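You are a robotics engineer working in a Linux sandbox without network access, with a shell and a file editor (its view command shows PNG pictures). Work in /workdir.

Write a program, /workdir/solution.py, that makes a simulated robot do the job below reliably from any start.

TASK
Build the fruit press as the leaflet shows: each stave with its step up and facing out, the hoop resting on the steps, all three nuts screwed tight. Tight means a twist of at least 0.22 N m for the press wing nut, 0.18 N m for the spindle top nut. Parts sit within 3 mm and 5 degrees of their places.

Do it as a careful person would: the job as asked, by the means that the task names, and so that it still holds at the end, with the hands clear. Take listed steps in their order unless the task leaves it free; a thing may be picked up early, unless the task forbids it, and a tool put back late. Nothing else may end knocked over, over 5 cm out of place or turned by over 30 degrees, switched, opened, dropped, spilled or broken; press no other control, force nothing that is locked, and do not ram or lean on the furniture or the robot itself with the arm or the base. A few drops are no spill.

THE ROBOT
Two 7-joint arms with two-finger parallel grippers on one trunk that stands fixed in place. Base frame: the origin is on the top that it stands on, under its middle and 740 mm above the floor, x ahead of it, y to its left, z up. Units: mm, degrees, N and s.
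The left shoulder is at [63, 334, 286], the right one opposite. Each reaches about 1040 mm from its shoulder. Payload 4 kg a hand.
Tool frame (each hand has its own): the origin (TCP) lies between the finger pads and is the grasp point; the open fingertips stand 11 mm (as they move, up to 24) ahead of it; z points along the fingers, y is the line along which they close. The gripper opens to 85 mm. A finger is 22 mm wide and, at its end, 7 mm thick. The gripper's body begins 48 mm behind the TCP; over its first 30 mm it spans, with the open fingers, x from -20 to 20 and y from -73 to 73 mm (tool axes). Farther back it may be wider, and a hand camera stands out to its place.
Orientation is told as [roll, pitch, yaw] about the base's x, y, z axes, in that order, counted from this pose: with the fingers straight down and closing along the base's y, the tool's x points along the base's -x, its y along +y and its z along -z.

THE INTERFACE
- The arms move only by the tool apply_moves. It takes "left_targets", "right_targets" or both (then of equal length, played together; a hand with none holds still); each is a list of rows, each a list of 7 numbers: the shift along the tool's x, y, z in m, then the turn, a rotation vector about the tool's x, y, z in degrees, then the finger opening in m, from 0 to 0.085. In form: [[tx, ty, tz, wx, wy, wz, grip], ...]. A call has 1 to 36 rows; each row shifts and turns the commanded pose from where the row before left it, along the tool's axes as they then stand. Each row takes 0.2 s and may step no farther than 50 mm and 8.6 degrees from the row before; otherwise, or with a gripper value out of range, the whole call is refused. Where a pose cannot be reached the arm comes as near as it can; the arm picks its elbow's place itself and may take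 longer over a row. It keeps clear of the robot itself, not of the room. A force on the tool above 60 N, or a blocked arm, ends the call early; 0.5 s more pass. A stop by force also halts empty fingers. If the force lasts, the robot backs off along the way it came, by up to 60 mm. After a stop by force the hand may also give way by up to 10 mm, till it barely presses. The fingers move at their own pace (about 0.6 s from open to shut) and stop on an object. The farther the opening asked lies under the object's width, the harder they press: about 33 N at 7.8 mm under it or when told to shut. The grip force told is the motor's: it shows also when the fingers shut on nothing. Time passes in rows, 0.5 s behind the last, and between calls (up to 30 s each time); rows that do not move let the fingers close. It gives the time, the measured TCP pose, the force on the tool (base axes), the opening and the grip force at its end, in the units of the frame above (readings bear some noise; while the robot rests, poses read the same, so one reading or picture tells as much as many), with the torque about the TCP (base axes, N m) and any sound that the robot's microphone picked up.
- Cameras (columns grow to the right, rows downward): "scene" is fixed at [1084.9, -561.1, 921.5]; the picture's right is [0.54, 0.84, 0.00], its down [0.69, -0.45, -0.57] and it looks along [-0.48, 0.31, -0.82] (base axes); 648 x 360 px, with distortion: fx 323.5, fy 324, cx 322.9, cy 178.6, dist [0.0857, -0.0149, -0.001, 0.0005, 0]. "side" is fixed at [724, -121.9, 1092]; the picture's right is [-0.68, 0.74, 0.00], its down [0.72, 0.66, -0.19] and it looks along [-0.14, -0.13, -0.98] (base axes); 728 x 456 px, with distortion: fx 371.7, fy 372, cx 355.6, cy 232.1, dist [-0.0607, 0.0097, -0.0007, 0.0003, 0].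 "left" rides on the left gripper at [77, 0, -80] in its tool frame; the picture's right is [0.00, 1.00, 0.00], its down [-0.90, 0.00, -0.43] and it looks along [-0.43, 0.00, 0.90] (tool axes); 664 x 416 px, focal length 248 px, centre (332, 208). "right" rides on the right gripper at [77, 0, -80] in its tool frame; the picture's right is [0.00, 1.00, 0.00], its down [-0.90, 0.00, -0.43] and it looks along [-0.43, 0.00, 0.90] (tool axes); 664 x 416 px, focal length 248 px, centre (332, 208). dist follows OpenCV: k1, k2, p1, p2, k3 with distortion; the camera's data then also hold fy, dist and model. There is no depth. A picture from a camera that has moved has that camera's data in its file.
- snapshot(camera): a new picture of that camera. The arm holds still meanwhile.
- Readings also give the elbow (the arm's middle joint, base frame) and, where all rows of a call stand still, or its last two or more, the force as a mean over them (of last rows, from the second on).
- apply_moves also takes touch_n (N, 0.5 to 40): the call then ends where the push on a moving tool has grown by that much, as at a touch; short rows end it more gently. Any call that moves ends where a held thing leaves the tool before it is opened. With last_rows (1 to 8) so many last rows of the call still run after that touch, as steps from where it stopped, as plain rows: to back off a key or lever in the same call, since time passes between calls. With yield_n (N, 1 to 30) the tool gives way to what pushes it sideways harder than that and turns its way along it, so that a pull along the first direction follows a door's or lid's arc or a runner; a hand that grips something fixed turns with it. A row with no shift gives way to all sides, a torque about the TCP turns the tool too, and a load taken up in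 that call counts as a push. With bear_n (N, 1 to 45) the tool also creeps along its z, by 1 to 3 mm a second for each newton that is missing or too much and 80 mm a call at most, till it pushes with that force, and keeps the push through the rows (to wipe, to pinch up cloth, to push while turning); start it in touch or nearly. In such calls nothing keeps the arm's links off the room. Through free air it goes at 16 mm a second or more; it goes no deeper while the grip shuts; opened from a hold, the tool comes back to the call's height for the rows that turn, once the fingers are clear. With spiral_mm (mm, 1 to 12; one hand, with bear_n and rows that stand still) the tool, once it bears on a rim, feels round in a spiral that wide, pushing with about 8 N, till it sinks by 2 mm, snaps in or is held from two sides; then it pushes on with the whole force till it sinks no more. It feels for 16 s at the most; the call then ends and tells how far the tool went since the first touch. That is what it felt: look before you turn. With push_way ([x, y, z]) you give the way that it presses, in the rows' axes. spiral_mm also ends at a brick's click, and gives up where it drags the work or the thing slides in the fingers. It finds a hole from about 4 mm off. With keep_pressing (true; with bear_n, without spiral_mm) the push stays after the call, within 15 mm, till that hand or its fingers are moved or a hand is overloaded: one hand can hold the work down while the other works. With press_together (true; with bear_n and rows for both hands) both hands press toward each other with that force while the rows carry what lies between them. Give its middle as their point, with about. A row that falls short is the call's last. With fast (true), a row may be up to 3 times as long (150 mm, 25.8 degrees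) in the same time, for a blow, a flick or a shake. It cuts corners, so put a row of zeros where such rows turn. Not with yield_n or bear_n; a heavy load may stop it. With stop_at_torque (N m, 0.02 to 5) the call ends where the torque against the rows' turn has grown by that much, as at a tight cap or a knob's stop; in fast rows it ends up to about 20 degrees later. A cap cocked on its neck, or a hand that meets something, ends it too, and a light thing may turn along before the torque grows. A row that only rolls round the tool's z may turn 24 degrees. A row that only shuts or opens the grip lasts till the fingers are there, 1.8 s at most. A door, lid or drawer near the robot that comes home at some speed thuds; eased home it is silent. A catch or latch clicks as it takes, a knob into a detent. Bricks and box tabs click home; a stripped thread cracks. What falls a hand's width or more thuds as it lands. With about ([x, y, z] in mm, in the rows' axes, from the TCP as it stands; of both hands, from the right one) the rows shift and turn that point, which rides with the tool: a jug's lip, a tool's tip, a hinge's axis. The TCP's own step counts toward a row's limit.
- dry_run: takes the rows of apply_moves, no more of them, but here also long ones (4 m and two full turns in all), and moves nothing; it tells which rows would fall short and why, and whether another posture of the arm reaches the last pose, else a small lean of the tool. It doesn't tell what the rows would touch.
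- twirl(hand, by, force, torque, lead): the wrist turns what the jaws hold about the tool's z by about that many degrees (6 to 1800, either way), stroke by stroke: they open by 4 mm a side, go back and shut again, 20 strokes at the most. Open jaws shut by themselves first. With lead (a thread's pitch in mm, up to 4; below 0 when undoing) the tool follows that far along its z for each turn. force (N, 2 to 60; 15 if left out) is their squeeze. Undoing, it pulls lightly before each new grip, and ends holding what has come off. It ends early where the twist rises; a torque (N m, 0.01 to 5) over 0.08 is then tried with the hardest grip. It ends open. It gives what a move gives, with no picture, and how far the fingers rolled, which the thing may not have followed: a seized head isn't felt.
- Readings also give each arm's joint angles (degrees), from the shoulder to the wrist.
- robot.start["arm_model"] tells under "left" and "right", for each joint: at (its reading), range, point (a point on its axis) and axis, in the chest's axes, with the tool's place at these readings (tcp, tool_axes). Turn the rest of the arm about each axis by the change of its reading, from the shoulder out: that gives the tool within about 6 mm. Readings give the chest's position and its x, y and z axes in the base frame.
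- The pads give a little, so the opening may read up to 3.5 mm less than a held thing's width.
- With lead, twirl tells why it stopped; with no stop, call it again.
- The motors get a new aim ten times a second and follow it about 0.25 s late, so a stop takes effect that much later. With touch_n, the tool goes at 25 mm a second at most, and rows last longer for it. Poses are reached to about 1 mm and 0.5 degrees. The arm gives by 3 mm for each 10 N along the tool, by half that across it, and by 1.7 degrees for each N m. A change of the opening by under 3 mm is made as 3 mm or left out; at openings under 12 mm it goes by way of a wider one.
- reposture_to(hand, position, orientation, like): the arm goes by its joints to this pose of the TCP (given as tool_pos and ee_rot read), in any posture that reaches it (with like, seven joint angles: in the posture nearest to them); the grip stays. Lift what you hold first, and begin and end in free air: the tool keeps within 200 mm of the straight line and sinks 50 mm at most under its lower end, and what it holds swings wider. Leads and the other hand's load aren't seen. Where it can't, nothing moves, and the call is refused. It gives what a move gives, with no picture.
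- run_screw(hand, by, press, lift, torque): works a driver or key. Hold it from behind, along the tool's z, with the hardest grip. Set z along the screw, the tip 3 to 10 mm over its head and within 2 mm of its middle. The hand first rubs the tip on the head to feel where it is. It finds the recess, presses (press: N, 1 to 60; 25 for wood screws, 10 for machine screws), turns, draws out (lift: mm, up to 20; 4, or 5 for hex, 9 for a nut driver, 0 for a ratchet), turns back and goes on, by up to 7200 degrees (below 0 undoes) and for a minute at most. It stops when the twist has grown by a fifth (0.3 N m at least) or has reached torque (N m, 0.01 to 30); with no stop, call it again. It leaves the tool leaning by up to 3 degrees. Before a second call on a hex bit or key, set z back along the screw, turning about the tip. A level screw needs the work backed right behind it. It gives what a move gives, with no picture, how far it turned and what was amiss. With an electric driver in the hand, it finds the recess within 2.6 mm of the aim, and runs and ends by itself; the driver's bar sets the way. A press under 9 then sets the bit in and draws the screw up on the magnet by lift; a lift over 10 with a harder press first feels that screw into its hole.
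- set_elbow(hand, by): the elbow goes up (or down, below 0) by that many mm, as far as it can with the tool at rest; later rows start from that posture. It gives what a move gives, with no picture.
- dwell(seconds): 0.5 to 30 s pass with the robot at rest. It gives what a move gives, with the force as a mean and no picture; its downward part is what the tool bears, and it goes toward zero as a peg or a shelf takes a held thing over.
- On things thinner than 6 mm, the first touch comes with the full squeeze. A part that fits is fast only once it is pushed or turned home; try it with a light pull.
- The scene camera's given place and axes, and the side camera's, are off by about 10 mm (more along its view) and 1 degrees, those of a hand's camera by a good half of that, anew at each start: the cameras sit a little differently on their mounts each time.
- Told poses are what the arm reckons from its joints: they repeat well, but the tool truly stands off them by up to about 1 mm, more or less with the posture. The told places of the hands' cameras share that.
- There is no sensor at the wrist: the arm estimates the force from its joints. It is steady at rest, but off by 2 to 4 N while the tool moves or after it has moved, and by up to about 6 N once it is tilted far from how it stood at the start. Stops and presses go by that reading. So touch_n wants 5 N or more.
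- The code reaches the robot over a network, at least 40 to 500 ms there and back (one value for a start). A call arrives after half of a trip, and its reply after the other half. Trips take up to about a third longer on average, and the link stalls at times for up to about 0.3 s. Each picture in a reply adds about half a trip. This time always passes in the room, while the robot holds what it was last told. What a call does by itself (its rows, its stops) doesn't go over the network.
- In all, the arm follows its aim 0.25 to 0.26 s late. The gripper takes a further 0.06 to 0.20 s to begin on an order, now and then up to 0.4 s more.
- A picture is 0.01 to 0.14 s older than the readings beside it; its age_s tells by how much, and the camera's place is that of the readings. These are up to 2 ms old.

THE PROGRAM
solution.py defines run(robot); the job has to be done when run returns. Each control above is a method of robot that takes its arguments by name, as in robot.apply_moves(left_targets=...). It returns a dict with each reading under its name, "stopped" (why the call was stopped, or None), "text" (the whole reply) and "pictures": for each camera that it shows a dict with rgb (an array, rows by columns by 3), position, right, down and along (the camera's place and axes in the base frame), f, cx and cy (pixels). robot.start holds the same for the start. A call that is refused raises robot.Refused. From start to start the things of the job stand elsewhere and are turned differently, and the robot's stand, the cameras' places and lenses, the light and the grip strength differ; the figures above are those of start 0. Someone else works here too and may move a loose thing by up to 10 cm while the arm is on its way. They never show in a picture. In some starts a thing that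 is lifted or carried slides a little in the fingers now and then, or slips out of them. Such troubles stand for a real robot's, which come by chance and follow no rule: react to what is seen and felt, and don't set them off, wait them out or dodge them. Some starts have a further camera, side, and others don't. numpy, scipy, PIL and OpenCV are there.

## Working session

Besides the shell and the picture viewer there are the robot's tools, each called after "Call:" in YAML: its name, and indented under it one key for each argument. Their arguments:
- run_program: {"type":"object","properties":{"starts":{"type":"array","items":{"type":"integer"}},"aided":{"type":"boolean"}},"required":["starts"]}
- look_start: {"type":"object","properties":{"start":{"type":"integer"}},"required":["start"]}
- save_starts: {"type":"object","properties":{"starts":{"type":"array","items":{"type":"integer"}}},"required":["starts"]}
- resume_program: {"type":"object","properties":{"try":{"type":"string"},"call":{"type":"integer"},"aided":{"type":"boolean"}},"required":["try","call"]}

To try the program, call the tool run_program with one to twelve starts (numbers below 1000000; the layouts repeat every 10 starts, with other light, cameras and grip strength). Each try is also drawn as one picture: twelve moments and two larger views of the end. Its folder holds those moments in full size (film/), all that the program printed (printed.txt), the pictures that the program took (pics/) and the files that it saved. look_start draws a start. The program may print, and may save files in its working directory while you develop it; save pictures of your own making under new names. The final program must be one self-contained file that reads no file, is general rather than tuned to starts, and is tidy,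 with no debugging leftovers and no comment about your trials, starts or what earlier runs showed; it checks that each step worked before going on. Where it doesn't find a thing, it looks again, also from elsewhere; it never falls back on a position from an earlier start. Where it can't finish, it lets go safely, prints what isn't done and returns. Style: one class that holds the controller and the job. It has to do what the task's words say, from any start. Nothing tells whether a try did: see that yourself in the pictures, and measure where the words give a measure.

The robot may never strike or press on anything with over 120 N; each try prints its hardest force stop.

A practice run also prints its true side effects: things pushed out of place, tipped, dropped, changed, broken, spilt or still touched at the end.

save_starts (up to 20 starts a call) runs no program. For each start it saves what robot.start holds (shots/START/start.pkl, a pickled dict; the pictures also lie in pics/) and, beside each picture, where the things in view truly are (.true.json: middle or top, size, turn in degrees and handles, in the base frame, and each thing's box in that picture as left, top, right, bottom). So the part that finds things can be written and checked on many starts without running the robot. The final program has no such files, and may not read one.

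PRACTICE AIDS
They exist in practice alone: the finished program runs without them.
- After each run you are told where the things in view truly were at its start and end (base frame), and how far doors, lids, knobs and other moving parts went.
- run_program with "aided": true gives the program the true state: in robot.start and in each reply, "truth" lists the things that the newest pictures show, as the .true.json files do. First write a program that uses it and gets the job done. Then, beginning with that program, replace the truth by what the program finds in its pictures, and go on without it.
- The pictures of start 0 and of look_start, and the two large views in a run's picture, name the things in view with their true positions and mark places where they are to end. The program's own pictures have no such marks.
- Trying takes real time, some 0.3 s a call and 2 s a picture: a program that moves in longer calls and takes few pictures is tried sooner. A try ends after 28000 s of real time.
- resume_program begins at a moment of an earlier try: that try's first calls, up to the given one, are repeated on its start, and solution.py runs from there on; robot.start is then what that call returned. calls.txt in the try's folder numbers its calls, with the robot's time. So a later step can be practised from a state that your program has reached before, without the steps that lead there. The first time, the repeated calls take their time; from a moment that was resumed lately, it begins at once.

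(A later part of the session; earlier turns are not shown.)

```bash
cd /workdir && sed -n 470,960p src/e_control.py; cat src/z_run.py
```

```text
        scores = np.full(len(tools), -np.inf)
        for some in np.array_split(live, len(live) // 3000 + 1) if len(live) else ():
            postures = [elbow_up(arm, tools[some])]
            for height in np.linspace(0, lift, int(lift / 50) + 2)[1:]:
                postures.append(follow(arm, postures[-1], lifted(tools[some], height)))
            free = np.min([leeway(arm, q) for q in postures], axis=0)
            clear = (free > 7) & (self.arm_gaps(hand, postures[0]) > 20)
            scores[some[clear]] = np.minimum(free[clear], 30) * 0.08
        scores -= np.array([grip.cost for grip in grips])[which_grip] + tilts * 0.025
        for dead_end in self.dead_ends[hand]:
            scores -= 2.5 * (np.linalg.norm((tools - dead_end) * (60, 60, 60, 1), axis=(1, 2)) < 45)
        room = np.full(len(tools), 5.0)
        for width, opening in {(grip.width, grip.opening) for grip in grips}:
            alike = np.array([(grip.width, grip.opening) == (width, opening) for grip in grips])[which_grip]
            alike = np.nonzero(alike & (scores > -np.inf))[0]
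            shut, closing, wide = (hand_balls(gap) for gap in (width, width + 4, opening))
            rising = [(height, wide, 0.5) for height in np.linspace(0, lift, int(lift / 14) + 2)]
            for some in np.array_split(alike, len(alike) // 1500 + 1):
                for height, balls, from_part in [(0, shut, None), (0, closing, -0.3), *rising]:
                    some = some[room[some] > 1.5]
                    raised = lifted(tools[some], height)
                    if balls is not closing:
                        room[some] = np.minimum(room[some], self.gaps(place_balls(raised, balls), [part], 5))
                    if from_part is not None and height < 60:
                        local = place_balls(inverse(poses)[which_pose[some]] @ raised, balls)
                        room[some[gaps_to(part.shape, np.eye(4), local, 2) < from_part]] = 0
        return np.where(room > 1.5, scores + np.sqrt(np.maximum(room, 0)) * 2 - 4.5, -np.inf).reshape(len(poses), -1)

    def rate_places(self, hand, part, places, usable, lift=LIFT):
        """For each place and usable grip, the best score among the part's twins, and that twin's pose."""
        poses = np.array(places)[:, None] @ part.twins
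        scores = np.full((*poses.shape[:2], len(part.grips)), -np.inf)
        grips = [grip for grip, use in zip(part.grips, usable) if use]
        for some in np.array_split(np.arange(len(poses)), min(scores.size // 50000 + 1, len(poses))) if grips else ():
            rated = self.rate_grips(hand, part, poses[some].reshape(-1, 4, 4), grips, lift)
            scores[np.ix_(some, range(len(part.twins)), usable)] = rated.reshape(len(some), len(part.twins), -1)
        scores -= 0 if hand == self.hand else 2.5
        return Record(scores=scores.max(axis=1), poses=poses[np.arange(len(poses))[:, None], scores.argmax(axis=1)])

    def spots(self, part):
        """Bare places amid the things on the table, where a part can be set down and gripped anew."""
        outline = np.vstack([(0, 0), self.outline([self.rack, self.mat, self.leaflet], 0)])
        points = grid(450, 20) + self.base.pose[:3, 3]
        points = points[outside(outline, points) < -15]
        balls = np.array([[(x, y, z, 0) for z in (4, 60, 120)] for x, y, _ in points])
        room = np.min([gaps_to(s, T, balls, 130) for s, T in self.others(part)], axis=0)
        spans = np.array([np.linalg.norm(points[:, :2] - arm.points[1, :2], axis=1) for arm in self.arms.values()])
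        unease = np.maximum(np.abs(spans - 480) - 60, 0)
        merit = np.where(room > part.radius + 12, room, -np.inf) - np.linalg.norm(points - part.pose[:3, 3], axis=1) / 50
        return points[list({int((merit - 0.4 * u).argmax()) for u in (*unease, unease.max(axis=0))})]

    def stops(self, part):
        """The poses in which the part can be laid by, and what each of them costs."""
        cradles = [self.rack.pose @ T for T in part.cradles]
        cradles = [T for T in cradles if self.gaps(np.array([[(*T[:2, 3], 45, 20)]]), [part, self.rack])[0] > 15]
        places = np.array(cradles + [shift(*spot) @ stand for spot in self.spots(part) for stand in part.stands])
        costs = [angle_between(T[:3, 2], Z) / 8 + (10 if i >= len(cradles) else 0) for i, T in enumerate(places)]
        return places, np.array(costs)

    def plan_rough(self, part):
        """The best move that takes the part, gripped anyhow, out of a tight corner to a bare place."""
        grips, moves = rough_grips(part), [Record(score=-np.inf)]
        lying = shift(*middle_of(part) * (-1, -1, 0)) @ part.pose
        places = np.array([grounded(part.shape, shift(*spot) @ R @ lying, height)
                           for spot in self.spots(part) for R in spun(45) for height in (1, 6)])
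        for hand in HANDS if grips else ():
            picks = self.rate_grips(hand, part, part.pose[None], grips, LIFT)[0] - (hand != self.hand)
            best = np.argsort(-picks)[:12]
            scores = picks[best] + self.rate_grips(hand, part, places, [grips[i] for i in best], LIFT) / 4
            where, g = np.unravel_index(scores.argmax(), scores.shape)
            moves.append(Record(score=scores.max(), hand=hand, grip=grips[best[g]], final=False, source=part.pose,
                                target=places[where]))
        return max(moves, key=lambda move: move.score)

    def plan_push(self, part):
        """The best push that brings the part toward a bare place, and no nearer to the table's edge."""
        middle, skin, moves = middle_of(part), outline_balls(part.shape, 3), [Record(score=-np.inf)]
        top, toward = self.outline([self.stand, *self.fixtures], 0), unit(self.spots(part)[0] - middle)
        for way in map(heading, range(0, 360, 20)):
            poses = np.array([shift(*length * way) @ part.pose for length in np.linspace(0, PUSH, 5)])
            gaps = self.gaps(place_balls(lifted(poses, 3), skin), [part])
            if gaps.min() < min(gaps[0], 1) - 1 or outside(top, middle + PUSH * way) > max(outside(top, middle), -15):
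                continue
            grips = push_grips(part, way)
            for hand in HANDS:
                best = [grips[i] for i in np.argsort(-self.rate_grips(hand, part, poses[:1], grips, LIFT)[0])[:60]]
                scores = self.rate_grips(hand, part, poses, best, LIFT).min(axis=0)
                moves.append(Record(score=scores.max() + 2 * way @ toward - (hand != self.hand), hand=hand,
                                    grip=best[scores.argmax()], source=part.pose, target=poses[-1]))
        return max(moves, key=lambda move: move.score)

    def plan_proper(self, part):
        """The best move toward the part's seat: straight there, or to a stop on the way for a new grip."""
        def best_move(places, worths, final):
            scores = np.array([picks[hand].scores + places[hand].scores + worths for hand in HANDS])
            h, where, g = np.unravel_index(scores.argmax(), scores.shape)
            return Record(score=scores.max(), hand=HANDS[h], grip=part.grips[g], final=final,
                          source=picks[HANDS[h]].poses[0, g], target=places[HANDS[h]].poses[where, g])

        def usable(rated, worths):
            """For each hand, the best few grips of each kind."""
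            scores = {hand: (rated[hand].scores + worths).max(axis=0) for hand in HANDS}
            few = max(3, 200 // (kinds.max() + 1))
            return {hand: np.array([score > -np.inf and (scores[hand][kinds == kind] > score).sum() < few
                                    for score, kind in zip(scores[hand], kinds)]) for hand in HANDS}

        def rate(places, usable, lift=LIFT):
            return {hand: self.rate_places(hand, part, places, usable[hand], lift) for hand in HANDS}

        ways = np.array([(grip.width, *grip.pose[:3, 2], *grip.pose[:3, 0]) for grip in part.grips]).round(2)
        kinds = np.unique(ways, axis=0, return_inverse=True)[1].ravel()
        finals = dict.fromkeys(HANDS, np.array([grip.final for grip in part.grips]))
        anyhow = dict.fromkeys(HANDS, np.ones(len(part.grips), bool))
        picks = rate([part.pose], anyhow)
        ease = max(picks[hand].scores.max() for hand in HANDS)
        if ease == -np.inf:
            return Record(score=ease)
        goals = rate(self.base.pose @ part.seat @ spun(30 if part.torque else 180, 180), finals, part.lift)
        move, worths = best_move(goals, 0, True), 0
        places, costs = self.stops(part) if move.score < -7 else ((), ())
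        if len(places):
            stops = rate(places, usable(picks, 0))
            for _ in range(3):
                onward = rate(places, usable(goals, worths))
                worths = np.max([(onward[hand].scores + (goals[hand].scores + worths).max(axis=0)).max(axis=1)
                                 for hand in HANDS], axis=0)[:, None] - costs[:, None]
                move = max(move, best_move(stops, worths, False), key=lambda move: move.score)
                best = np.argsort(-worths[:, 0])[:8]
                if move.score > -np.inf:
                    break
                goals, worths = rate(places[best], anyhow), worths[best]
        return move

    def plan(self, part):
        """A move by a proper grip, or else a makeshift; every third try in vain begins with one of those."""
        makeshifts = [self.plan_push, self.plan_rough] if part.torque else [self.plan_rough, self.plan_push]
        part.tries += 1
        first = [] if part.tries % 3 else [makeshifts[1 - part.tries % 2]]
        for planner in dict.fromkeys([*first, self.plan_proper, *makeshifts]):
            move = planner(part)
            if move.score > -np.inf:
                return move
        part.sure, part.leads = False, [part.pose]
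        raise RuntimeError("no grip brings it to its place")

    def deal_staves(self):
        """Give each slot the stave that a hand can best bring to it. Returns them in the order of the slots."""
        def scores(stave, lift):
            finals = np.array([grip.final for grip in stave.grips])
            return [self.rate_places(hand, stave, [stave.pose], finals, lift).scores[0] for hand in HANDS]

        picks, sets, seats = [scores(stave, LIFT) for stave in self.staves], [], self.ring.seat @ SLOTS
        for stave, seat in zip(self.staves, seats):
            stave.pose = self.base.pose @ seat
            sets.append(scores(stave, stave.lift))
        self.set_pose(self.rack, self.rack.pose)
        best = (np.array(sets)[:, None] + np.array(picks)).max(axis=(2, 3))
        staves = [self.staves[i] for i in linear_sum_assignment(np.exp(-np.maximum(best, -30) / 2))[1]]
        for stave, seat in zip(staves, seats):
            stave.seat = seat
        return staves

    # ------------------------------------------------------------ taking, carrying and setting down

    def grasp(self, at, grip):
        """Go down to this tool pose with open fingers and shut them. Tells whether they hold something."""
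        arrived = self.slide(lifted(at, LIFT), at, touch_n=10) or distance(self.aim[:3, 3], at[:3, 3]) < 3
        if arrived and self.squeeze(grip):
            return True
        self.set_fingers(grip.opening)
        self.rise(45)
        return False

    def approach(self, part, move):
        """Bring the hand over the part and see that it lies as it should. Returns the tool pose for the grip."""
        at = move.source @ move.grip.pose
        self.change_to(move.hand)
        self.set_pose(part, move.source)
        self.travel(within_reach(self.arm, lifted(at, 55)[None], NEAREST, FARTHEST)[0], move.grip.opening, then=[at])
        view, earlier, axes = self.look(), part.views, shift(*middle_of(part))
        part.sure, part.views = False, []
        if part.carrier and not self.refit(part.carrier, [view], (3, 3, 0, 0, 0, 1)):
            raise RuntimeError("the rack is not where it was seen")
        if earlier:
            result = fit(part.shape, part.pose, [view, *earlier], (3, 3, 2, 5, 5, 5), others=self.others(part), axes=axes)
            if result.share > CLEAR and angle_between(result.pose[2, :3], part.pose[2, :3]) > 6:
                part.pose, part.sure = self.settle(part, result.pose), True
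                raise RuntimeError("it leans otherwise than it seemed to")
        spin = 0 if is_round(part) and abs(part.pose[2, 2]) > 0.9 else 3
        if not self.refit(part, [view], (3, 3, 0.2, 1, 1, spin), axes=axes):
            part.leads = [] if part.carrier else [part.pose]
            raise RuntimeError("it is not where it was seen")
        part.leads = [part.pose]
        return part.pose @ move.grip.pose

    def push(self, part, move):
        at, way = self.approach(part, move), (move.target - move.source)[:3, 3]
        if self.slide(lifted(at, LIFT), at, touch_n=8):
            self.slide(shift(*way) @ at, touch_n=10)
            part.pose = shift(*(self.aim - at)[:2, 3]) @ part.pose
            part.leads = [part.pose]
            self.slide(shift(*-3 * unit(way)) @ self.aim)
        self.rise(45)

    def fetch(self, part, move):
        """Take the part and lift it."""
        grip, at = move.grip, self.approach(part, move)
        if not self.grasp(at, grip):
            raise RuntimeError("the fingers did not get hold of it")
        off = inverse(self.tool()) @ at
        part.in_hand = shift(off[0, 3], 0, off[2, 3]) @ turn(Y, rotation_vector(off)[1]) @ inverse(grip.pose)
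        self.held, part.carrier, part.grip, part.source = part, None, grip, part.pose
        if not self.slide(lifted(at, LIFT)):
            raise RuntimeError("it did not come up with the hand")
        self.check_hold(self.look())
        part.tries = 0

    def check_hold(self, view):
        """See how the part lies in the fingers, in which it may have slid down and swung."""
        part, tool = self.held, self.tool()
        if not self.gripping(part.grip.width):
            raise RuntimeError("it slipped out of the fingers")
        level = np.cross(Z, tool[:3, 1])
        axes = frame(tool[:3, 3], np.cross(level, tool[:3, 1]), level)
        spread, others = (0.5, 0.4, 2, 0.7, 2.5, 0.7), self.others(part)
        best = fit(part.shape, part.pose, [view], spread, (5, 3, 2, 1.5), others, axes)
        swung = [about(tool[:3, 3], turn(tool[:3, 1], angle)) @ part.pose for angle in range(-24, 25, 3)]
        slid = search(part.shape, swung, np.outer(np.arange(-4.5, 21, 1.5), axes[:3, 2]), [view], 2, spread, others, 4, axes)
        if slid.share > best.share + 0.04:
            best = slid
        if best.share > SEEN:
            part.pose, part.in_hand = best.pose, inverse(tool) @ best.pose

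    def carry_to(self, pose):
        """The tool pose that brings the held part to this pose."""
        return pose @ inverse(self.held.in_hand)

    def let_go(self, pose, height):
        """Open the fingers and rise, leaving the part at about this pose."""
        part, self.held = self.held, None
        part.pose, part.leads = pose, [pose]
        self.set_fingers(part.grip.opening)
        self.rise(height)

    def set_down(self, target):
        berth = inverse(self.rack.pose) @ target
        self.travel(self.carry_to(lifted(target, LIFT)), then=[self.carry_to(target)])
        view = self.look()
        self.check_hold(view)
        self.refit(self.rack, [view], (1, 1, 0, 0, 0, 0.3))
        target = self.rack.pose @ berth
        self.slide(self.carry_to(lifted(target, 15)), self.carry_to(lifted(target, -3)), touch_n=6)
        self.let_go(target, 40)

    def recover(self):
        """After a setback, put back what the fingers still hold, or else note where it fell."""
        part = self.held
        if part and self.gripping(part.grip.width):
            self.rise(LIFT)
            self.set_down(part.source)
        elif part:
            self.let_go(grounded(part.shape, part.pose, MAT_TOP), LIFT)

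    # ------------------------------------------------------------ fitting the parts

    def align(self, part):
        """In one picture, see the held part and the press round its seat. Tells whether the press is there."""
        view = self.look()
        self.check_hold(view)
        if not self.refit(self.base, [view], (3, 3, 0, 0, 0, 1), (8, 5, 3, 2, 1.5)):
            return False
        spot = lifted(part.seat, part.first_touch)
        near = cropped(self.loaded(self.base), spot[:3, 3], part.radius + 45)
        result = fit(near, self.base.pose, [view], (1, 1, 0, 0, 0, 0.3), (3, 2, 1.5), self.others(self.base),
                     self.base.pose @ spot)
        if result.share > SEEN:
            self.set_pose(self.base, result.pose)
        return True

    def press(self, goal, height):
        """Lower the held part toward the goal, slowly at this height. Returns how far above the goal it stops."""
        above, below, home = (self.carry_to(lifted(goal, z)) for z in (height + 6, height - 5, -2))
        if not self.play([*blend(self.aim, above, 5), *blend(above, below, 2), *blend(below, home, 5)], touch_n=7):
            nudged = min(self.held.pose[2, 3] - goal[2, 3] - 7, height)
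            if self.slide(self.carry_to(lifted(goal, max(nudged, -2))), speed=10, touch_n=11) and nudged > -2:
                self.slide(home, touch_n=11)
        return self.held.pose[2, 3] - goal[2, 3]

    def lower(self, berth):
        """Lower the held part into its seat. Wherever it lands too high, lift it, look again and aim a little aside."""
        part = self.held
        asides = [0 * X, 0 * X] + [1.2 * r * heading(a + 45 * (r - 1)) for r in (1, 2) for a in range(0, 360, 90 // r)]
        centre, height, tried = np.zeros(3), part.first_touch, 0
        while tried < len(asides):
            swivel = turn(Z, (0, 1, -1)[tried % 3] * (2.5 if part.name == "bar" else 0))
            goal = self.base.pose @ berth @ shift(*centre + asides[tried]) @ swivel
            if self.gaps(place_balls(self.carry_to(goal)[None], hand_balls(part.grip.width)))[0] < -1.5:
                break
            reached = self.press(goal, height)
            if reached < 4:
                return True
            if reached > part.first_touch + 1:
                part.in_hand = inverse(self.tool()) @ lifted(part.pose, part.first_touch - reached)
            if reached < height - 4:
                centre, height, tried = centre + asides[tried], reached, 0
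            tried += 1
            self.slide(lifted(self.aim, 7), speed=40)
            if not self.align(part):
                break
        return False

    def land(self, berth):
        """Set the held nut on its stud, rubbing it round on the tip till it drops on."""
        nut, goal, gap = self.held, self.base.pose @ berth, self.reading("finger_gap")
        self.slide(self.carry_to(lifted(goal, nut.first_touch + 4)), speed=60)
        for radius in (1.2, 2.0, 2.8, None):
            self.slide(self.carry_to(goal), touch_n=6, speed=12)
            height = nut.pose[2, 3] - goal[2, 3]
            if abs(self.reading("finger_gap") - gap) > 1.2:
                return False
            if height < nut.first_touch - 5 or not radius:
                return 2.5 < height < nut.first_touch - 5
            pressed = lifted(self.aim, -1.5)
            rubs = [shift(*radius * min(1, 0.4 + a / 600) * heading(a)) @ pressed for a in range(0, 720, 40)]
            self.play([pressed, *rubs, pressed])

    def first_of_stroke(self, tools):
        """Which of these tool poses leaves the wrist the most room for half a turn."""
        return np.abs(elbow_up(self.arm, np.array(tools) @ turn(Z, 90))[:, 6]).argmin()

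    def fit_in(self, part, target):
        """Carry the held part over the press and lower it into its seat, or a nut onto its stud."""
        if part.torque:
            targets = target @ spun(10)
            target = targets[self.first_of_stroke(self.carry_to(targets))]
        berth = inverse(self.base.pose) @ target
        for _ in range(3):
            at = self.carry_to(self.base.pose @ berth)
            self.travel(lifted(at, part.lift), then=[at, *stroke(at)] if part.torque else [at])
            if not self.align(part):
                self.survey()
                continue
            self.slide(self.carry_to(lifted(self.base.pose @ berth, part.first_touch + 18)),
                       self.carry_to(lifted(self.base.pose @ berth, part.first_touch + 8)), speed=80)
            self.align(part)
            if self.land(berth) if part.torque else self.lower(berth):
                return self.base.pose @ berth
            if not self.slide(lifted(self.aim, berth[2, 3] + part.lift - part.pose[2, 3]), speed=60):
                break
        raise RuntimeError("it does not go into its place")

    def run_down(self, nut):
        """Turn the nut that the fingers hold by half turns, till it resists. Returns how high it then stands."""
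        grip, seat = turning_grip(nut), (self.base.pose @ nut.seat)[:3, 3]
        height = nut.pose[2, 3] - seat[2]
        start = frame(seat + grip.pose[:3, 3], -Z, self.aim[:3, 0])
        for _ in range(int(2 * height / THREAD_PITCH) + 6):
            way = [about(seat, turn(Z, -a)) @ self.aim for a in np.linspace(0, 180, 23)[1:]]
            if not self.play(way, stop_at_torque=0.3) or not self.gripping(grip.width):
                break
            height = max(height - THREAD_PITCH / 2, 0)
            back = [lifted(start, height) @ turn(Z, a) for a in np.linspace(180, 0, 16)]
            way = [self.aim, *blend(self.aim, back[0]), *back[1:], back[-1]]
            if not self.play(way, [grip.opening] * (len(way) - 1) + [grip.width - 11]) or not self.gripping(grip.width):
                break
        self.set_fingers(grip.opening)
        self.slide(frame(seat + grip.pose[:3, 3] + height * Z, -Z, self.aim[:3, 0]))
        nut.pose = frame(seat + height * Z, Z, self.aim[:3, 1])

    def wedge_tight(self, nut):
        """Shut the fingers aslant on the wings, which turns the nut on with about twice the twist that it needs.

        It is tight if that stalls the fingers; otherwise they push the wings aside and come to rest on the hub.
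        """
        opening, step = turning_grip(nut).opening, -55
        for _ in range(6):
            if not self.slide(self.aim @ turn(Z, step)):
                break
            self.set_fingers(6)
            gap, stalled = self.reading("finger_gap"), self.reading("finger_force") > 20
            self.set_fingers(opening)
            slant = np.degrees(np.arctan2(gap / 2 - 2.4, 11))
            nut.pose = frame(nut.pose[:3, 3], Z, (self.aim @ turn(Z, -slant))[:3, 0])
            if stalled and 21 < gap < 34:
                return True
            step = 20 if gap <= 21 else -18
        return False

    def twirl_tight(self, nut):
        for by in (90, 360, 720):
            reply = self.call("twirl", hand=self.hand, by=by, force=30, lead=THREAD_PITCH, torque=nut.torque)
            self.aims[self.hand], self.openings[self.hand] = self.tool(), float(self.reading("finger_gap"))
            if "rose to the torque asked for" in reply["text"] or reply["stopped"]:
                break
        self.set_fingers(turning_grip(nut).opening)
        return "rose to the torque asked for" in reply["text"]

    def screw(self, nut):
        """Run the nut that the fingers hold down its stud, and tighten it."""
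        self.held = None
        self.run_down(nut)
        nut.tight = self.twirl_tight(nut) if is_round(nut) else self.wedge_tight(nut)
        nut.sure, nut.leads = nut.tight and not is_round(nut), [nut.pose]
        self.rise(45)

    def take_up_turning(self, nut):
        """Grip a nut that sits on its stud."""
        grip, nut.sure, nut.leads = turning_grip(nut), False, [nut.pose]
        upright = frame((*(self.base.pose @ nut.seat)[:2, 3], nut.pose[2, 3]), Z, nut.pose[:3, 0])
        tools = upright @ nut.twins @ grip.pose
        at = tools[self.first_of_stroke(tools)]
        self.travel(lifted(at, LIFT), grip.opening, then=[at, *stroke(at)])
        if not self.grasp(at, grip):
            raise RuntimeError("the fingers did not get hold of it")

    def misplaced(self, part):
        """How far the part is from its seat: sideways, upward, and in degrees of tilt."""
        seat = self.base.pose @ part.seat
        off = middle_of(part) - middle_of(part, seat)
        return np.hypot(*off[:2]), off[2], min(angle_between(T[:3, 2], Z) for T in part.pose @ part.twins)

    def advance(self, part):
        """Take the part one move nearer to being in its place."""
        if not part.sure:
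            self.locate(part)
        aside, above, tilt = self.misplaced(part)
        if max(aside, abs(above)) < 3 and tilt < 5 and part.tight:
            part.carrier = self.base
            self.set_pose(part, min(self.base.pose @ part.seat @ part.twins, key=lambda T: sum(apart(T, part.pose)))
                          if not part.torque else frame((self.base.pose @ part.seat)[:3, 3], Z, part.pose[:3, 0]))
        elif part.torque and aside < 5 and abs(above) < part.first_touch:
            self.take_up_turning(part)
            self.screw(part)
        else:
            part.tight = not part.torque
            move = self.plan(part)
            dead_ends = self.dead_ends[move.hand]
            dead_ends.append(move.source @ move.grip.pose)
            if not move.grip.width:
                return self.push(part, move)
            self.fetch(part, move)
            dead_ends[-1] = move.target @ move.grip.pose
            if not move.final:
                self.set_down(move.target)
            elif part.torque:
                self.fit_in(part, move.target)
                self.screw(part)
            else:
                self.let_go(self.fit_in(part, move.target), 55)
                part.sure = self.refit(part, [self.look()], (1, 1, 1, 1, 1, 0), least=FOUND)
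                part.sure = part.sure and max(np.abs(self.misplaced(part))) < 3
            dead_ends.pop()

    def install(self, part):
        self.dead_ends = {hand: [] for hand in HANDS}
        for _ in range(24):
            try:
                self.advance(part)
            except RuntimeError as setback:
                print(f"Setback with the {part.name}: {setback}.")
                self.recover()
            if part.carrier is self.base:
                return
        raise RuntimeError(f"the {part.name} would not go in")

    # ------------------------------------------------------------ the job

    def clear_away(self):
        """Set down whatever is still held, and take the hand out of the way."""
        if self.held:
            self.slide(grounded(self.held.shape, self.held.pose) @ inverse(self.held.in_hand), touch_n=6)
            self.let_go(self.held.pose, 55)
        self.travel(rest_pose(self.arm))

    def build(self):
        try:
            self.first_survey()
            self.install(self.ring)
            for part in [*self.deal_staves(), *self.upper_parts]:
                self.install(part)
        except RuntimeError as trouble:
            print(f"Giving up: {trouble}.")
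        try:
            self.clear_away()
        except RuntimeError as trouble:
            print(f"The hand is not back at rest: {trouble}.")
        left = [part.name for part in self.parts if part.carrier is not self.base]
        print(f"Not in place: {', '.join(left)}." if left else "The press is built and its three nuts are tight.")


def run(robot):
    FruitPress(robot).build()
```

```bash
cd /workdir && cat harness.py fake.py cov.py tool.py lg.sh
```

```text
# ---------------------------------------------------------------- dev harness
import json, pickle, time, os, sys, builtins, warnings, traceback, resource
warnings.simplefilter("ignore")
np.set_printoptions(precision=1, suppress=True, linewidth=200)
LIMIT=4200; T0=time.time(); LOG=open('log.txt','w')
def print(*a,**k):
    k.pop('flush',None); builtins.print(*a,file=LOG,flush=True,**k)
    if os.getcwd().startswith('/tmp/fake') or str(a[0]).startswith(('Setback','Giving','Not in','The ','Leaving','Looking','CRASH')): builtins.print(*a,**k)
def show(T): return 'None' if T is None else f'{np.round(T[:3,3],1).tolist()} rpy {np.round(Rotation.from_matrix(T[:3,:3]).as_euler("xyz",degrees=True),1).tolist()}'
def delta(A,B): return f'{np.round((B-A)[:3,3],1).tolist()} {np.round(rotation_vector(B@inverse(A)),1).tolist()}'
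fit0,match0,search0=fit,match,search
def fit(s,T,views,spread,*a,**k):
    r=fit0(s,T,views,spread,*a,**k); f=sys._getframe(1); who=f.f_code.co_name
    if who in("refit","align","check_hold","recognise","approach"):
        t=f.f_locals.get('thing') or f.f_locals.get('part')
        print(f'      {who} {t.name} {r.share:.2f} n{r.count} by {delta(T,r.pose)}')
        if who=='refit' and t.name=='stave' and sys._getframe(2).f_code.co_name=="approach":
            print(f'        facing margin {r.share-fit0(s,r.pose@turn(Z,180),views,spread,*a,**k).share:.2f}')
    return r
def search(s,poses,*a,**k):
    r=search0(s,poses,*a,**k); f=sys._getframe(1)
    if f.f_code.co_name=='check_hold':
        b=f.f_locals['best']; T=f.f_locals['tool']
        if r.share>b.share+.04: print(f'      slid? {r.share:.2f} in tool {delta(inverse(T)@f.f_locals["part"].pose,inverse(T)@r.pose)}')
    return r
def match(thing,s,point,turns,views,others):
    t=time.time(); r=match0(thing,s,point,turns,views,others)
    print(f'      match {thing.name} near {np.round(point).astype(int).tolist()} {len(turns)}t {r.share:.2f} n{r.count} {show(r.pose)} {time.time()-t:.1f}s'); return r
class Dev(FruitPress):
    n = 0; nv = 0
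    def call(self, control, **k):
        self.n += 1
        if time.time()-T0>LIMIT: raise TimeoutError
        try: r = super().call(control, **k)
        except RuntimeError as e: self.n -= 1; print('REFUSED',control,e); raise
        if control != 'snapshot':
            extra = [l for l in r['text'].split('\n') if l and not l.startswith(('left_', 'right_', 'clock', 'chest')) and 'joints allow' not in l and not l.startswith(('hardest','stops so'))]
            o = {a: (len(b) if 'targets' in a else b) for a, b in k.items() if a not in ('like','hand','position','orientation')}
            R = self.reading; f=sys._getframe(1); who=[]
            while f and len(who)<2:
                if f.f_code.co_name not in("play","slide","call","run_route",'<genexpr>','swing_above_goal'): who.append(f.f_code.co_name)
                f=f.f_back
            print(f"#{self.n} t{r.get('clock')} {self.hand[0]} {who[1]}.{who[0]}", *o.values(), 'at', R('tool_pos'), R('ee_rot'), 'F', R('wrist_force'), 'Tz', R('ft_torque')[2], 'gap', R('finger_gap'), R('finger_force'), 'J', R('joint angles').round().astype(int), *(['\n      >>', extra] if extra else []))
        else:
            c = k['camera']; P = r['pictures'][c]; name = f'v{self.nv:03d}'; self.nv += 1
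            cv2.imwrite(name + '.png', P['rgb'][:, :, ::-1])
            d = {k: (v.tolist() if hasattr(v, 'tolist') else v) for k, v in P.items() if k != 'rgb'}
            d['state'] = {k: v for k, v in self.readings.items() if k.startswith(('left_', 'right_'))}
            d['truth'] = r.get('truth'); d['hand'] = c; d['mount'] = self.mounts[c].tolist(); d['table']=np.asarray(self.tables.get(c,np.zeros(3))).tolist()
            d['things'] = [(t.name, t.pose.tolist()) for t in self.things if t.pose is not None]
            json.dump(d, open(name + '.json', 'w'))
            print(f'#{self.n} snap {name}')
        return r
    def plan(self,part):
        t=time.time(); m=super().plan(part); g=m.grip
        print(f'PLAN {part.name} {m.hand} final {getattr(m,"final","PUSH")} score {m.score:.1f} w{g.width}{"R"*getattr(g,"rough",0)} grip {show(g.pose@DOWN)} tilt {angle_between((m.source@g.pose)[:3,2],-Z):.0f}->{angle_between((m.target@g.pose)[:3,2],-Z):.0f} to {show(m.target)} {time.time()-t:.1f}s'); return m
    def examine(self,part,lead,again=True):
        r=super().examine(part,lead,again); print('EXAMINED',part.name,r,show(part.pose)); return r
    def find_parts(self,views,*a):
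        super().find_parts(views,*a); print('WORLD',*[f'\n   {t.name} {show(t.pose)}' for t in self.things[1:] if t.name!='stave'])
    def lower(self,berth):
        n=self.n; r=super().lower(berth); print('LOWERED',self.held.name,r,'calls',self.n-n,delta(self.base.pose@berth,self.held.pose)); return r
    def press(self,goal,height):
        r=super().press(goal,height); T=self.tool()
        print(f'   PRESSED {self.held.name} to {r:.1f} off aim',np.round(T[:3,:3].T@(T-self.aim)[:3,3],1),'grip',show(inverse(self.held.grip.pose)@inverse(self.held.in_hand))); return r
    def land(self,berth):
        n=self.n; r=super().land(berth); print('LANDED',self.held.name,r,'calls',self.n-n,delta(self.base.pose@berth,self.held.pose)); return r
    def misplaced(self,part):
        r=super().misplaced(part)
        if r[0]<10: print('   off seat',part.name,np.array(r))
        return r
    def install(self,part):
        self.save(part); super().install(part)
    def advance(self,part):
        self.save(part,False); super().advance(part)
    KEYS=('pose','berth','seat','leads','sure','tight')
    def save(self,part,loud=True):
        I=lambda t:None if t is None else [i for i,x in enumerate(self.things) if x is t][0]
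        pickle.dump(dict(things=[({k:vars(t)[k] for k in self.KEYS if k in vars(t)},I(t.carrier)) for t in self.things],part=I(part),**{k:vars(self)[k] for k in ('aims','openings','hand','mounts','tables','n')}),open(f'at{self.n}.pkl','wb'))
        if loud: print(f'==== {part.name}: call {self.n}, t{self.readings["clock"]}, real {time.time()-T0:.0f} s, cpu {time.process_time():.0f} s, {resource.getrusage(resource.RUSAGE_SELF).ru_maxrss>>10} MB')
    def restore(self,run,n):
        d=pickle.load(open(f'/workdir/runs/{run}/at{n}.pkl','rb'))
        for t,(v,c) in zip(self.things,d.pop('things')): vars(t).update(v); t.carrier=None if c is None else self.things[c]
        part=self.things[d.pop('part')]; vars(self).update(d); return part
def run(robot):
    d=Dev(robot)
    try: job(d)
    except Exception: print('CRASH',traceback.format_exc())
    print('==== end',d.readings['clock'],f'real {time.time()-T0:.0f} cpu {time.process_time():.0f}')
def job(d): d.build()
"""kinematics-only stand-in for the robot with perfect sight, to catch mistakes before a try"""
import sys, pickle, os, re, numpy as np
os.makedirs('/tmp/fake',exist_ok=True); os.chdir('/tmp/fake')
sys.path.insert(0,'/workdir'); import solution as S
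from solution import *
class Fake:
    Refused=ValueError; width=20
    def __init__(s,n):
        s.start=pickle.load(open(f'/workdir/shots/{n}/start.pkl','rb')); s.r=dict(s.start)
        s.arm={h:S.make_arm(s.start,h) for h in S.HANDS}; s.q={h:np.array(s.start[h+'_joint angles']) for h in S.HANDS}
        s.T={h:S.arm_chain(s.arm[h],s.q[h][None])[0][0] for h in S.HANDS}; s.t=0
    def reply(s,text=''):
        r=dict(s.r); r['text']=text; r['clock']=round(s.t,1); r['stopped']=None
        for h in S.HANDS:
            T=S.arm_chain(s.arm[h],s.q[h][None])[0][0]; r[h+'_tool_pos']=T[:3,3].tolist(); r[h+'_joint angles']=s.q[h].tolist()
            r[h+'_ee_rot']=Rotation.from_matrix((T@S.DOWN)[:3,:3]).as_euler('xyz',degrees=True).tolist()
        return r
    def apply_moves(s,**k):
        for h in S.HANDS:
            rows=k.get(h+'_targets',[]); assert len(rows)<=36
            for r in rows:
                assert np.linalg.norm(r[:3])<=.05 and (np.linalg.norm(r[3:6])<=8.6 or (abs(r[5])<=24 and np.abs(r[:5]).max()<1e-6)) and 0<=r[6]<=.085,r
                s.T[h]=s.T[h]@S.shift(*np.array(r[:3])*1000)@S.turn(r[3:6]); s.q[h]=S.follow(s.arm[h],s.q[h][None],s.T[h][None],3)[0]; on=r[6]*1000<s.width-3
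                s.r[h+'_finger_gap']=s.width if on else r[6]*1000; s.r[h+'_finger_force']=33 if on else 0; s.t+=.2
                if S.leeway(s.arm[h],s.q[h][None])[0]<0: print('   !! leeway',s.q[h])
        s.t+=.7; return s.reply()
    def twirl(s,**k): return s.reply('rose to the torque asked for')
    def reposture_to(s,hand,position,orientation,like):
        s.T[hand]=S.shift(*position)@S.turn(S.Z,orientation[2])@S.turn(S.Y,orientation[1])@S.turn(S.X,orientation[0])@S.DOWN; s.q[hand]=S.follow(s.arm[hand],np.array([like]),s.T[hand][None],6)[0]; return s.reply()
    def snapshot(s,camera):
        P=dict(s.start['pictures'][camera])
        C=s.T[camera]@S.CAMERA; P.update(position=C[:3,3],right=C[:3,0],down=C[:3,1],along=C[:3,2],rgb=P['rgb']*0)
        return {'pictures':{camera:P},'text':'','stopped':None}
class Seer(Dev):
    def calibrate(s,views): s.place_all(s.fixtures)
    def find_fixtures(s,views,*a): pass
    def find_parts(s,views,*a):
        if s.ring.pose is None: s.place_all([p for p in s.parts if not p.carrier])
    def place_all(s,things):
        for t in things:
            s.set_pose(t,s.world[t.name].pop(0)); t.leads=[t.pose]
    def grasp(s,at,grip): s.robot.width=grip.width; return super().grasp(at,grip)
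    def set_fingers(s,o):
        r=super().set_fingers(o); return r
    def let_go(s,*a): super().let_go(*a); s.robot.width=0
    def land(s,b): s.slide(s.carry_to(lifted(s.base.pose@b,7))); return True
    def wedge_tight(s,nut): s.robot.width=27; return super().wedge_tight(nut)
    def screw(s,nut): super().screw(nut); s.robot.width=0
def fit(s,T,*a,**k): return Record(pose=T,share=.6,count=100)
def match(thing,s,point,*a): return Record(pose=thing.pose,share=.1,count=100)
def search(s,poses,*a): return Record(pose=poses[0],share=.1,count=100)
S.fit,S.match,S.search=fit,match,search
def parse(text):
    w={}
    for m in re.finditer(r'\n   ([a-z ]+) \[(.*?)\] rpy \[(.*?)\]',text):
        T=shift(*eval(m.group(2))); T[:3,:3]=Rotation.from_euler('xyz',eval(m.group(3)),degrees=True).as_matrix(); w.setdefault(m.group(1),[]).append(T)
    return w
if __name__=='__main__':
    n=int(sys.argv[1]); d=Seer(Fake(n)); d.world=parse(open(f'/workdir/worlds/{n}.txt').read()); d.build()
"""planner coverage at the nut stage"""
import sys; sys.argv=sys.argv; 
from fake import *
def world(n,upto='wing nut'):
    d=Seer(Fake(n)); d.world=parse(open(f'/workdir/worlds/{n}.txt').read()); d.place_all(d.fixtures); d.place_all([p for p in d.parts if not p.carrier])
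    for s,T in zip(d.staves,d.ring.seat@SLOTS): s.seat=T
    for p in d.parts:
        if p.name==upto: break
        p.carrier=d.base; d.set_pose(p,d.base.pose@p.seat)
    for h in HANDS:
        d.robot.q[h]=rest_posture(d.arms[h])[0]; d.robot.T[h]=rest_pose(d.arms[h]); d.aims[h]=rest_pose(d.arms[h])
    d.readings=d.robot.reply(); return d
def picks(d,p):
    out=[]
    for h in HANDS:
        r=d.rate_places(h,p,[p.pose],np.ones(len(p.grips),bool)).scores[0]
        W=np.array([g.width for g in p.grips])
        out.append(h[0]+' '+' '.join(f'w{w}:{(r[W==w]>-np.inf).sum()}/{r[W==w].max():.1f}' for w in dict.fromkeys(W) if (r[W==w]>-np.inf).any()))
    return ' | '.join(out)
if __name__=='__main__':
  for n in map(int,sys.argv[1:]):
    d=world(n)
    if n==1: d.upper_parts[4].pose=parse('\n   a [319.4, -147.4, 17.0] rpy [91.0, 18.0, 57.3]')['a'][0]
    for p in d.upper_parts[3:5]:
        builtins.print(n,show(p.pose),picks(d,p))
        try: d.plan(p)
        except RuntimeError as e: builtins.print('   FAIL',e)
"""offline helpers for the logged pictures"""
import sys, json, os, types, numpy as np, cv2, glob
S=types.ModuleType('S'); exec(compile(''.join(open(f).read() for f in sorted(glob.glob('/workdir/src/[a-y]_*.py'))),'src','exec'),S.__dict__)
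globals().update({k:v for k,v in vars(S).items() if not k.startswith('__')})
np.set_printoptions(precision=1,suppress=True,linewidth=200)
def show(T): return 'None' if T is None else f'{np.round(T[:3,3],1).tolist()} rpy {np.round(Rotation.from_matrix(T[:3,:3]).as_euler("xyz",degrees=True),1).tolist()}'
def delta(A,B): return f'{np.round((B-A)[:3,3],1).tolist()} {np.round(rotation_vector(B@inverse(A)),1).tolist()}'
_f=make_fixtures(); TH={t.name:t for t in [*_f,make_ring(),make_stave(_f[1],RACK_SLOTS[0]),make_hoop(),make_plunger(),make_beam(_f[1]),make_wing_nut(82),make_bar(),make_top_nut()]}
def rd(run,start): return f'/workdir/runs/{run:03d}_start{start}'
def load(run,start,n):
    p=f'{rd(run,start)}/v{n:03d}'; d=json.load(open(p+'.json')); d['rgb']=np.ascontiguousarray(cv2.imread(p+'.png')[:,:,::-1])
    v=make_view(d,np.array(d['mount']),np.array(d['table'],np.float32)); v.state=d['state']; v.hand=d['hand']; v.gap=d['state'][v.hand+'_finger_gap']; mask_fingers(v,v.gap)
    v.things=[(n,np.array(T)) for n,T in d['things'] if n!='robot']; v.tool=v.told@inverse(CAMERA); return v
def draw(v,items=None,centre=None,half=None,zoom=3,gain=1.0):
    items=[(TH[n].shape,T) for n,T in v.things] if items is None else items
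    H,W=v.rgb.shape[:2]; x0,y0,x1,y1=0,0,W,H
    if centre is not None:
        c=project(v,np.array(centre,float)) if len(centre)==3 else np.array(centre); hx,hy=(half,half) if np.isscalar(half) else half
        x0,y0=int(np.clip(c[0]-hx,0,W-2*hx)),int(np.clip(c[1]-hy,0,H-2*hy)); x1,y1=x0+2*hx,y0+2*hy
    im=cv2.resize(np.clip(v.rgb[y0:y1,x0:x1,::-1]*gain,0,255).astype(np.uint8),None,fx=zoom,fy=zoom,interpolation=cv2.INTER_CUBIC)
    for i,(s,T) in enumerate(items):
        P,_=visible_edges(s,T,v.pose[:3,3],[o for j,o in enumerate(items) if j!=i] if len(items)>3 else ()); px=project(v,place(T,P))
        for p in px[in_sight(v,px)] if len(px) else (): cv2.circle(im,tuple(np.int32((p+.5-(x0,y0))*zoom)),1 if zoom>1.5 else 0,[(0,255,0),(255,0,255),(255,255,0)][i%3 if len(items)<4 else 0],-1)
    return im
def sheet(ims,cols,name='/tmp/o.png'):
    h,w=max(i.shape[0] for i in ims),max(i.shape[1] for i in ims); rows=-(-len(ims)//cols); o=np.zeros((rows*h,cols*w,3),np.uint8)
    for k,i in enumerate(ims): o[k//cols*h:k//cols*h+i.shape[0],k%cols*w:k%cols*w+i.shape[1]]=i
    cv2.imwrite(name,o)
def held(v,name): return min((T for n,T in v.things if n==name),key=lambda T:distance(middle_of(TH[name],T),v.tool[:3,3]))
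import re
def episodes(run,start,name):
    """per hold: picture numbers of the check_holds, and the log lines"""
    out=[]; cur=None; last=None
    for l in open(rd(run,start)+'/log.txt'):
        if l.startswith('PLAN'):
            cur=Record(name=' '.join(l.split()[1:3]).replace(' right','').replace(' left',''),plan=l,views=[],lines=[]); out.append(cur)
        m=re.search(r'snap v(\d+)',l)
        if m: last=int(m.group(1))
        if cur:
            cur.lines.append(l)
            if 'check_hold' in l and l.startswith('      '): cur.views.append(last)
    return [e for e in out if e.name==name and e.views]
def tool_of(line):
    a=[np.array(x.split(),float) for x in re.findall(r'\[([-\d. ]+)\]',line.split(' at ')[1])[:2]]
    return shift(*a[0])@turn(Z,a[1][2])@turn(Y,a[1][1])@turn(X,a[1][0])@DOWN
#!/bin/bash
# lg.sh RUN START [sed range | word after ==== ] [width]
f=/workdir/runs/$(printf %03d $1)_start$2/log.txt; r="${3:-1,\$}"
if [[ "$r" =~ ^[a-z] ]]; then r="$(grep -n "==== $r" $f | head -1 | cut -d: -f1),\$"; fi
sed -n "${r}p" $f | sed -e 's/stopped in row \([0-9]*\).*got/touch row \1/' -e "s/{'[a-z]*_targets': //" -e 's/  */ /g' -e 's/\[ /[/g' -e 's/ \]/]/g' | cut -c1-${4:-200}
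```

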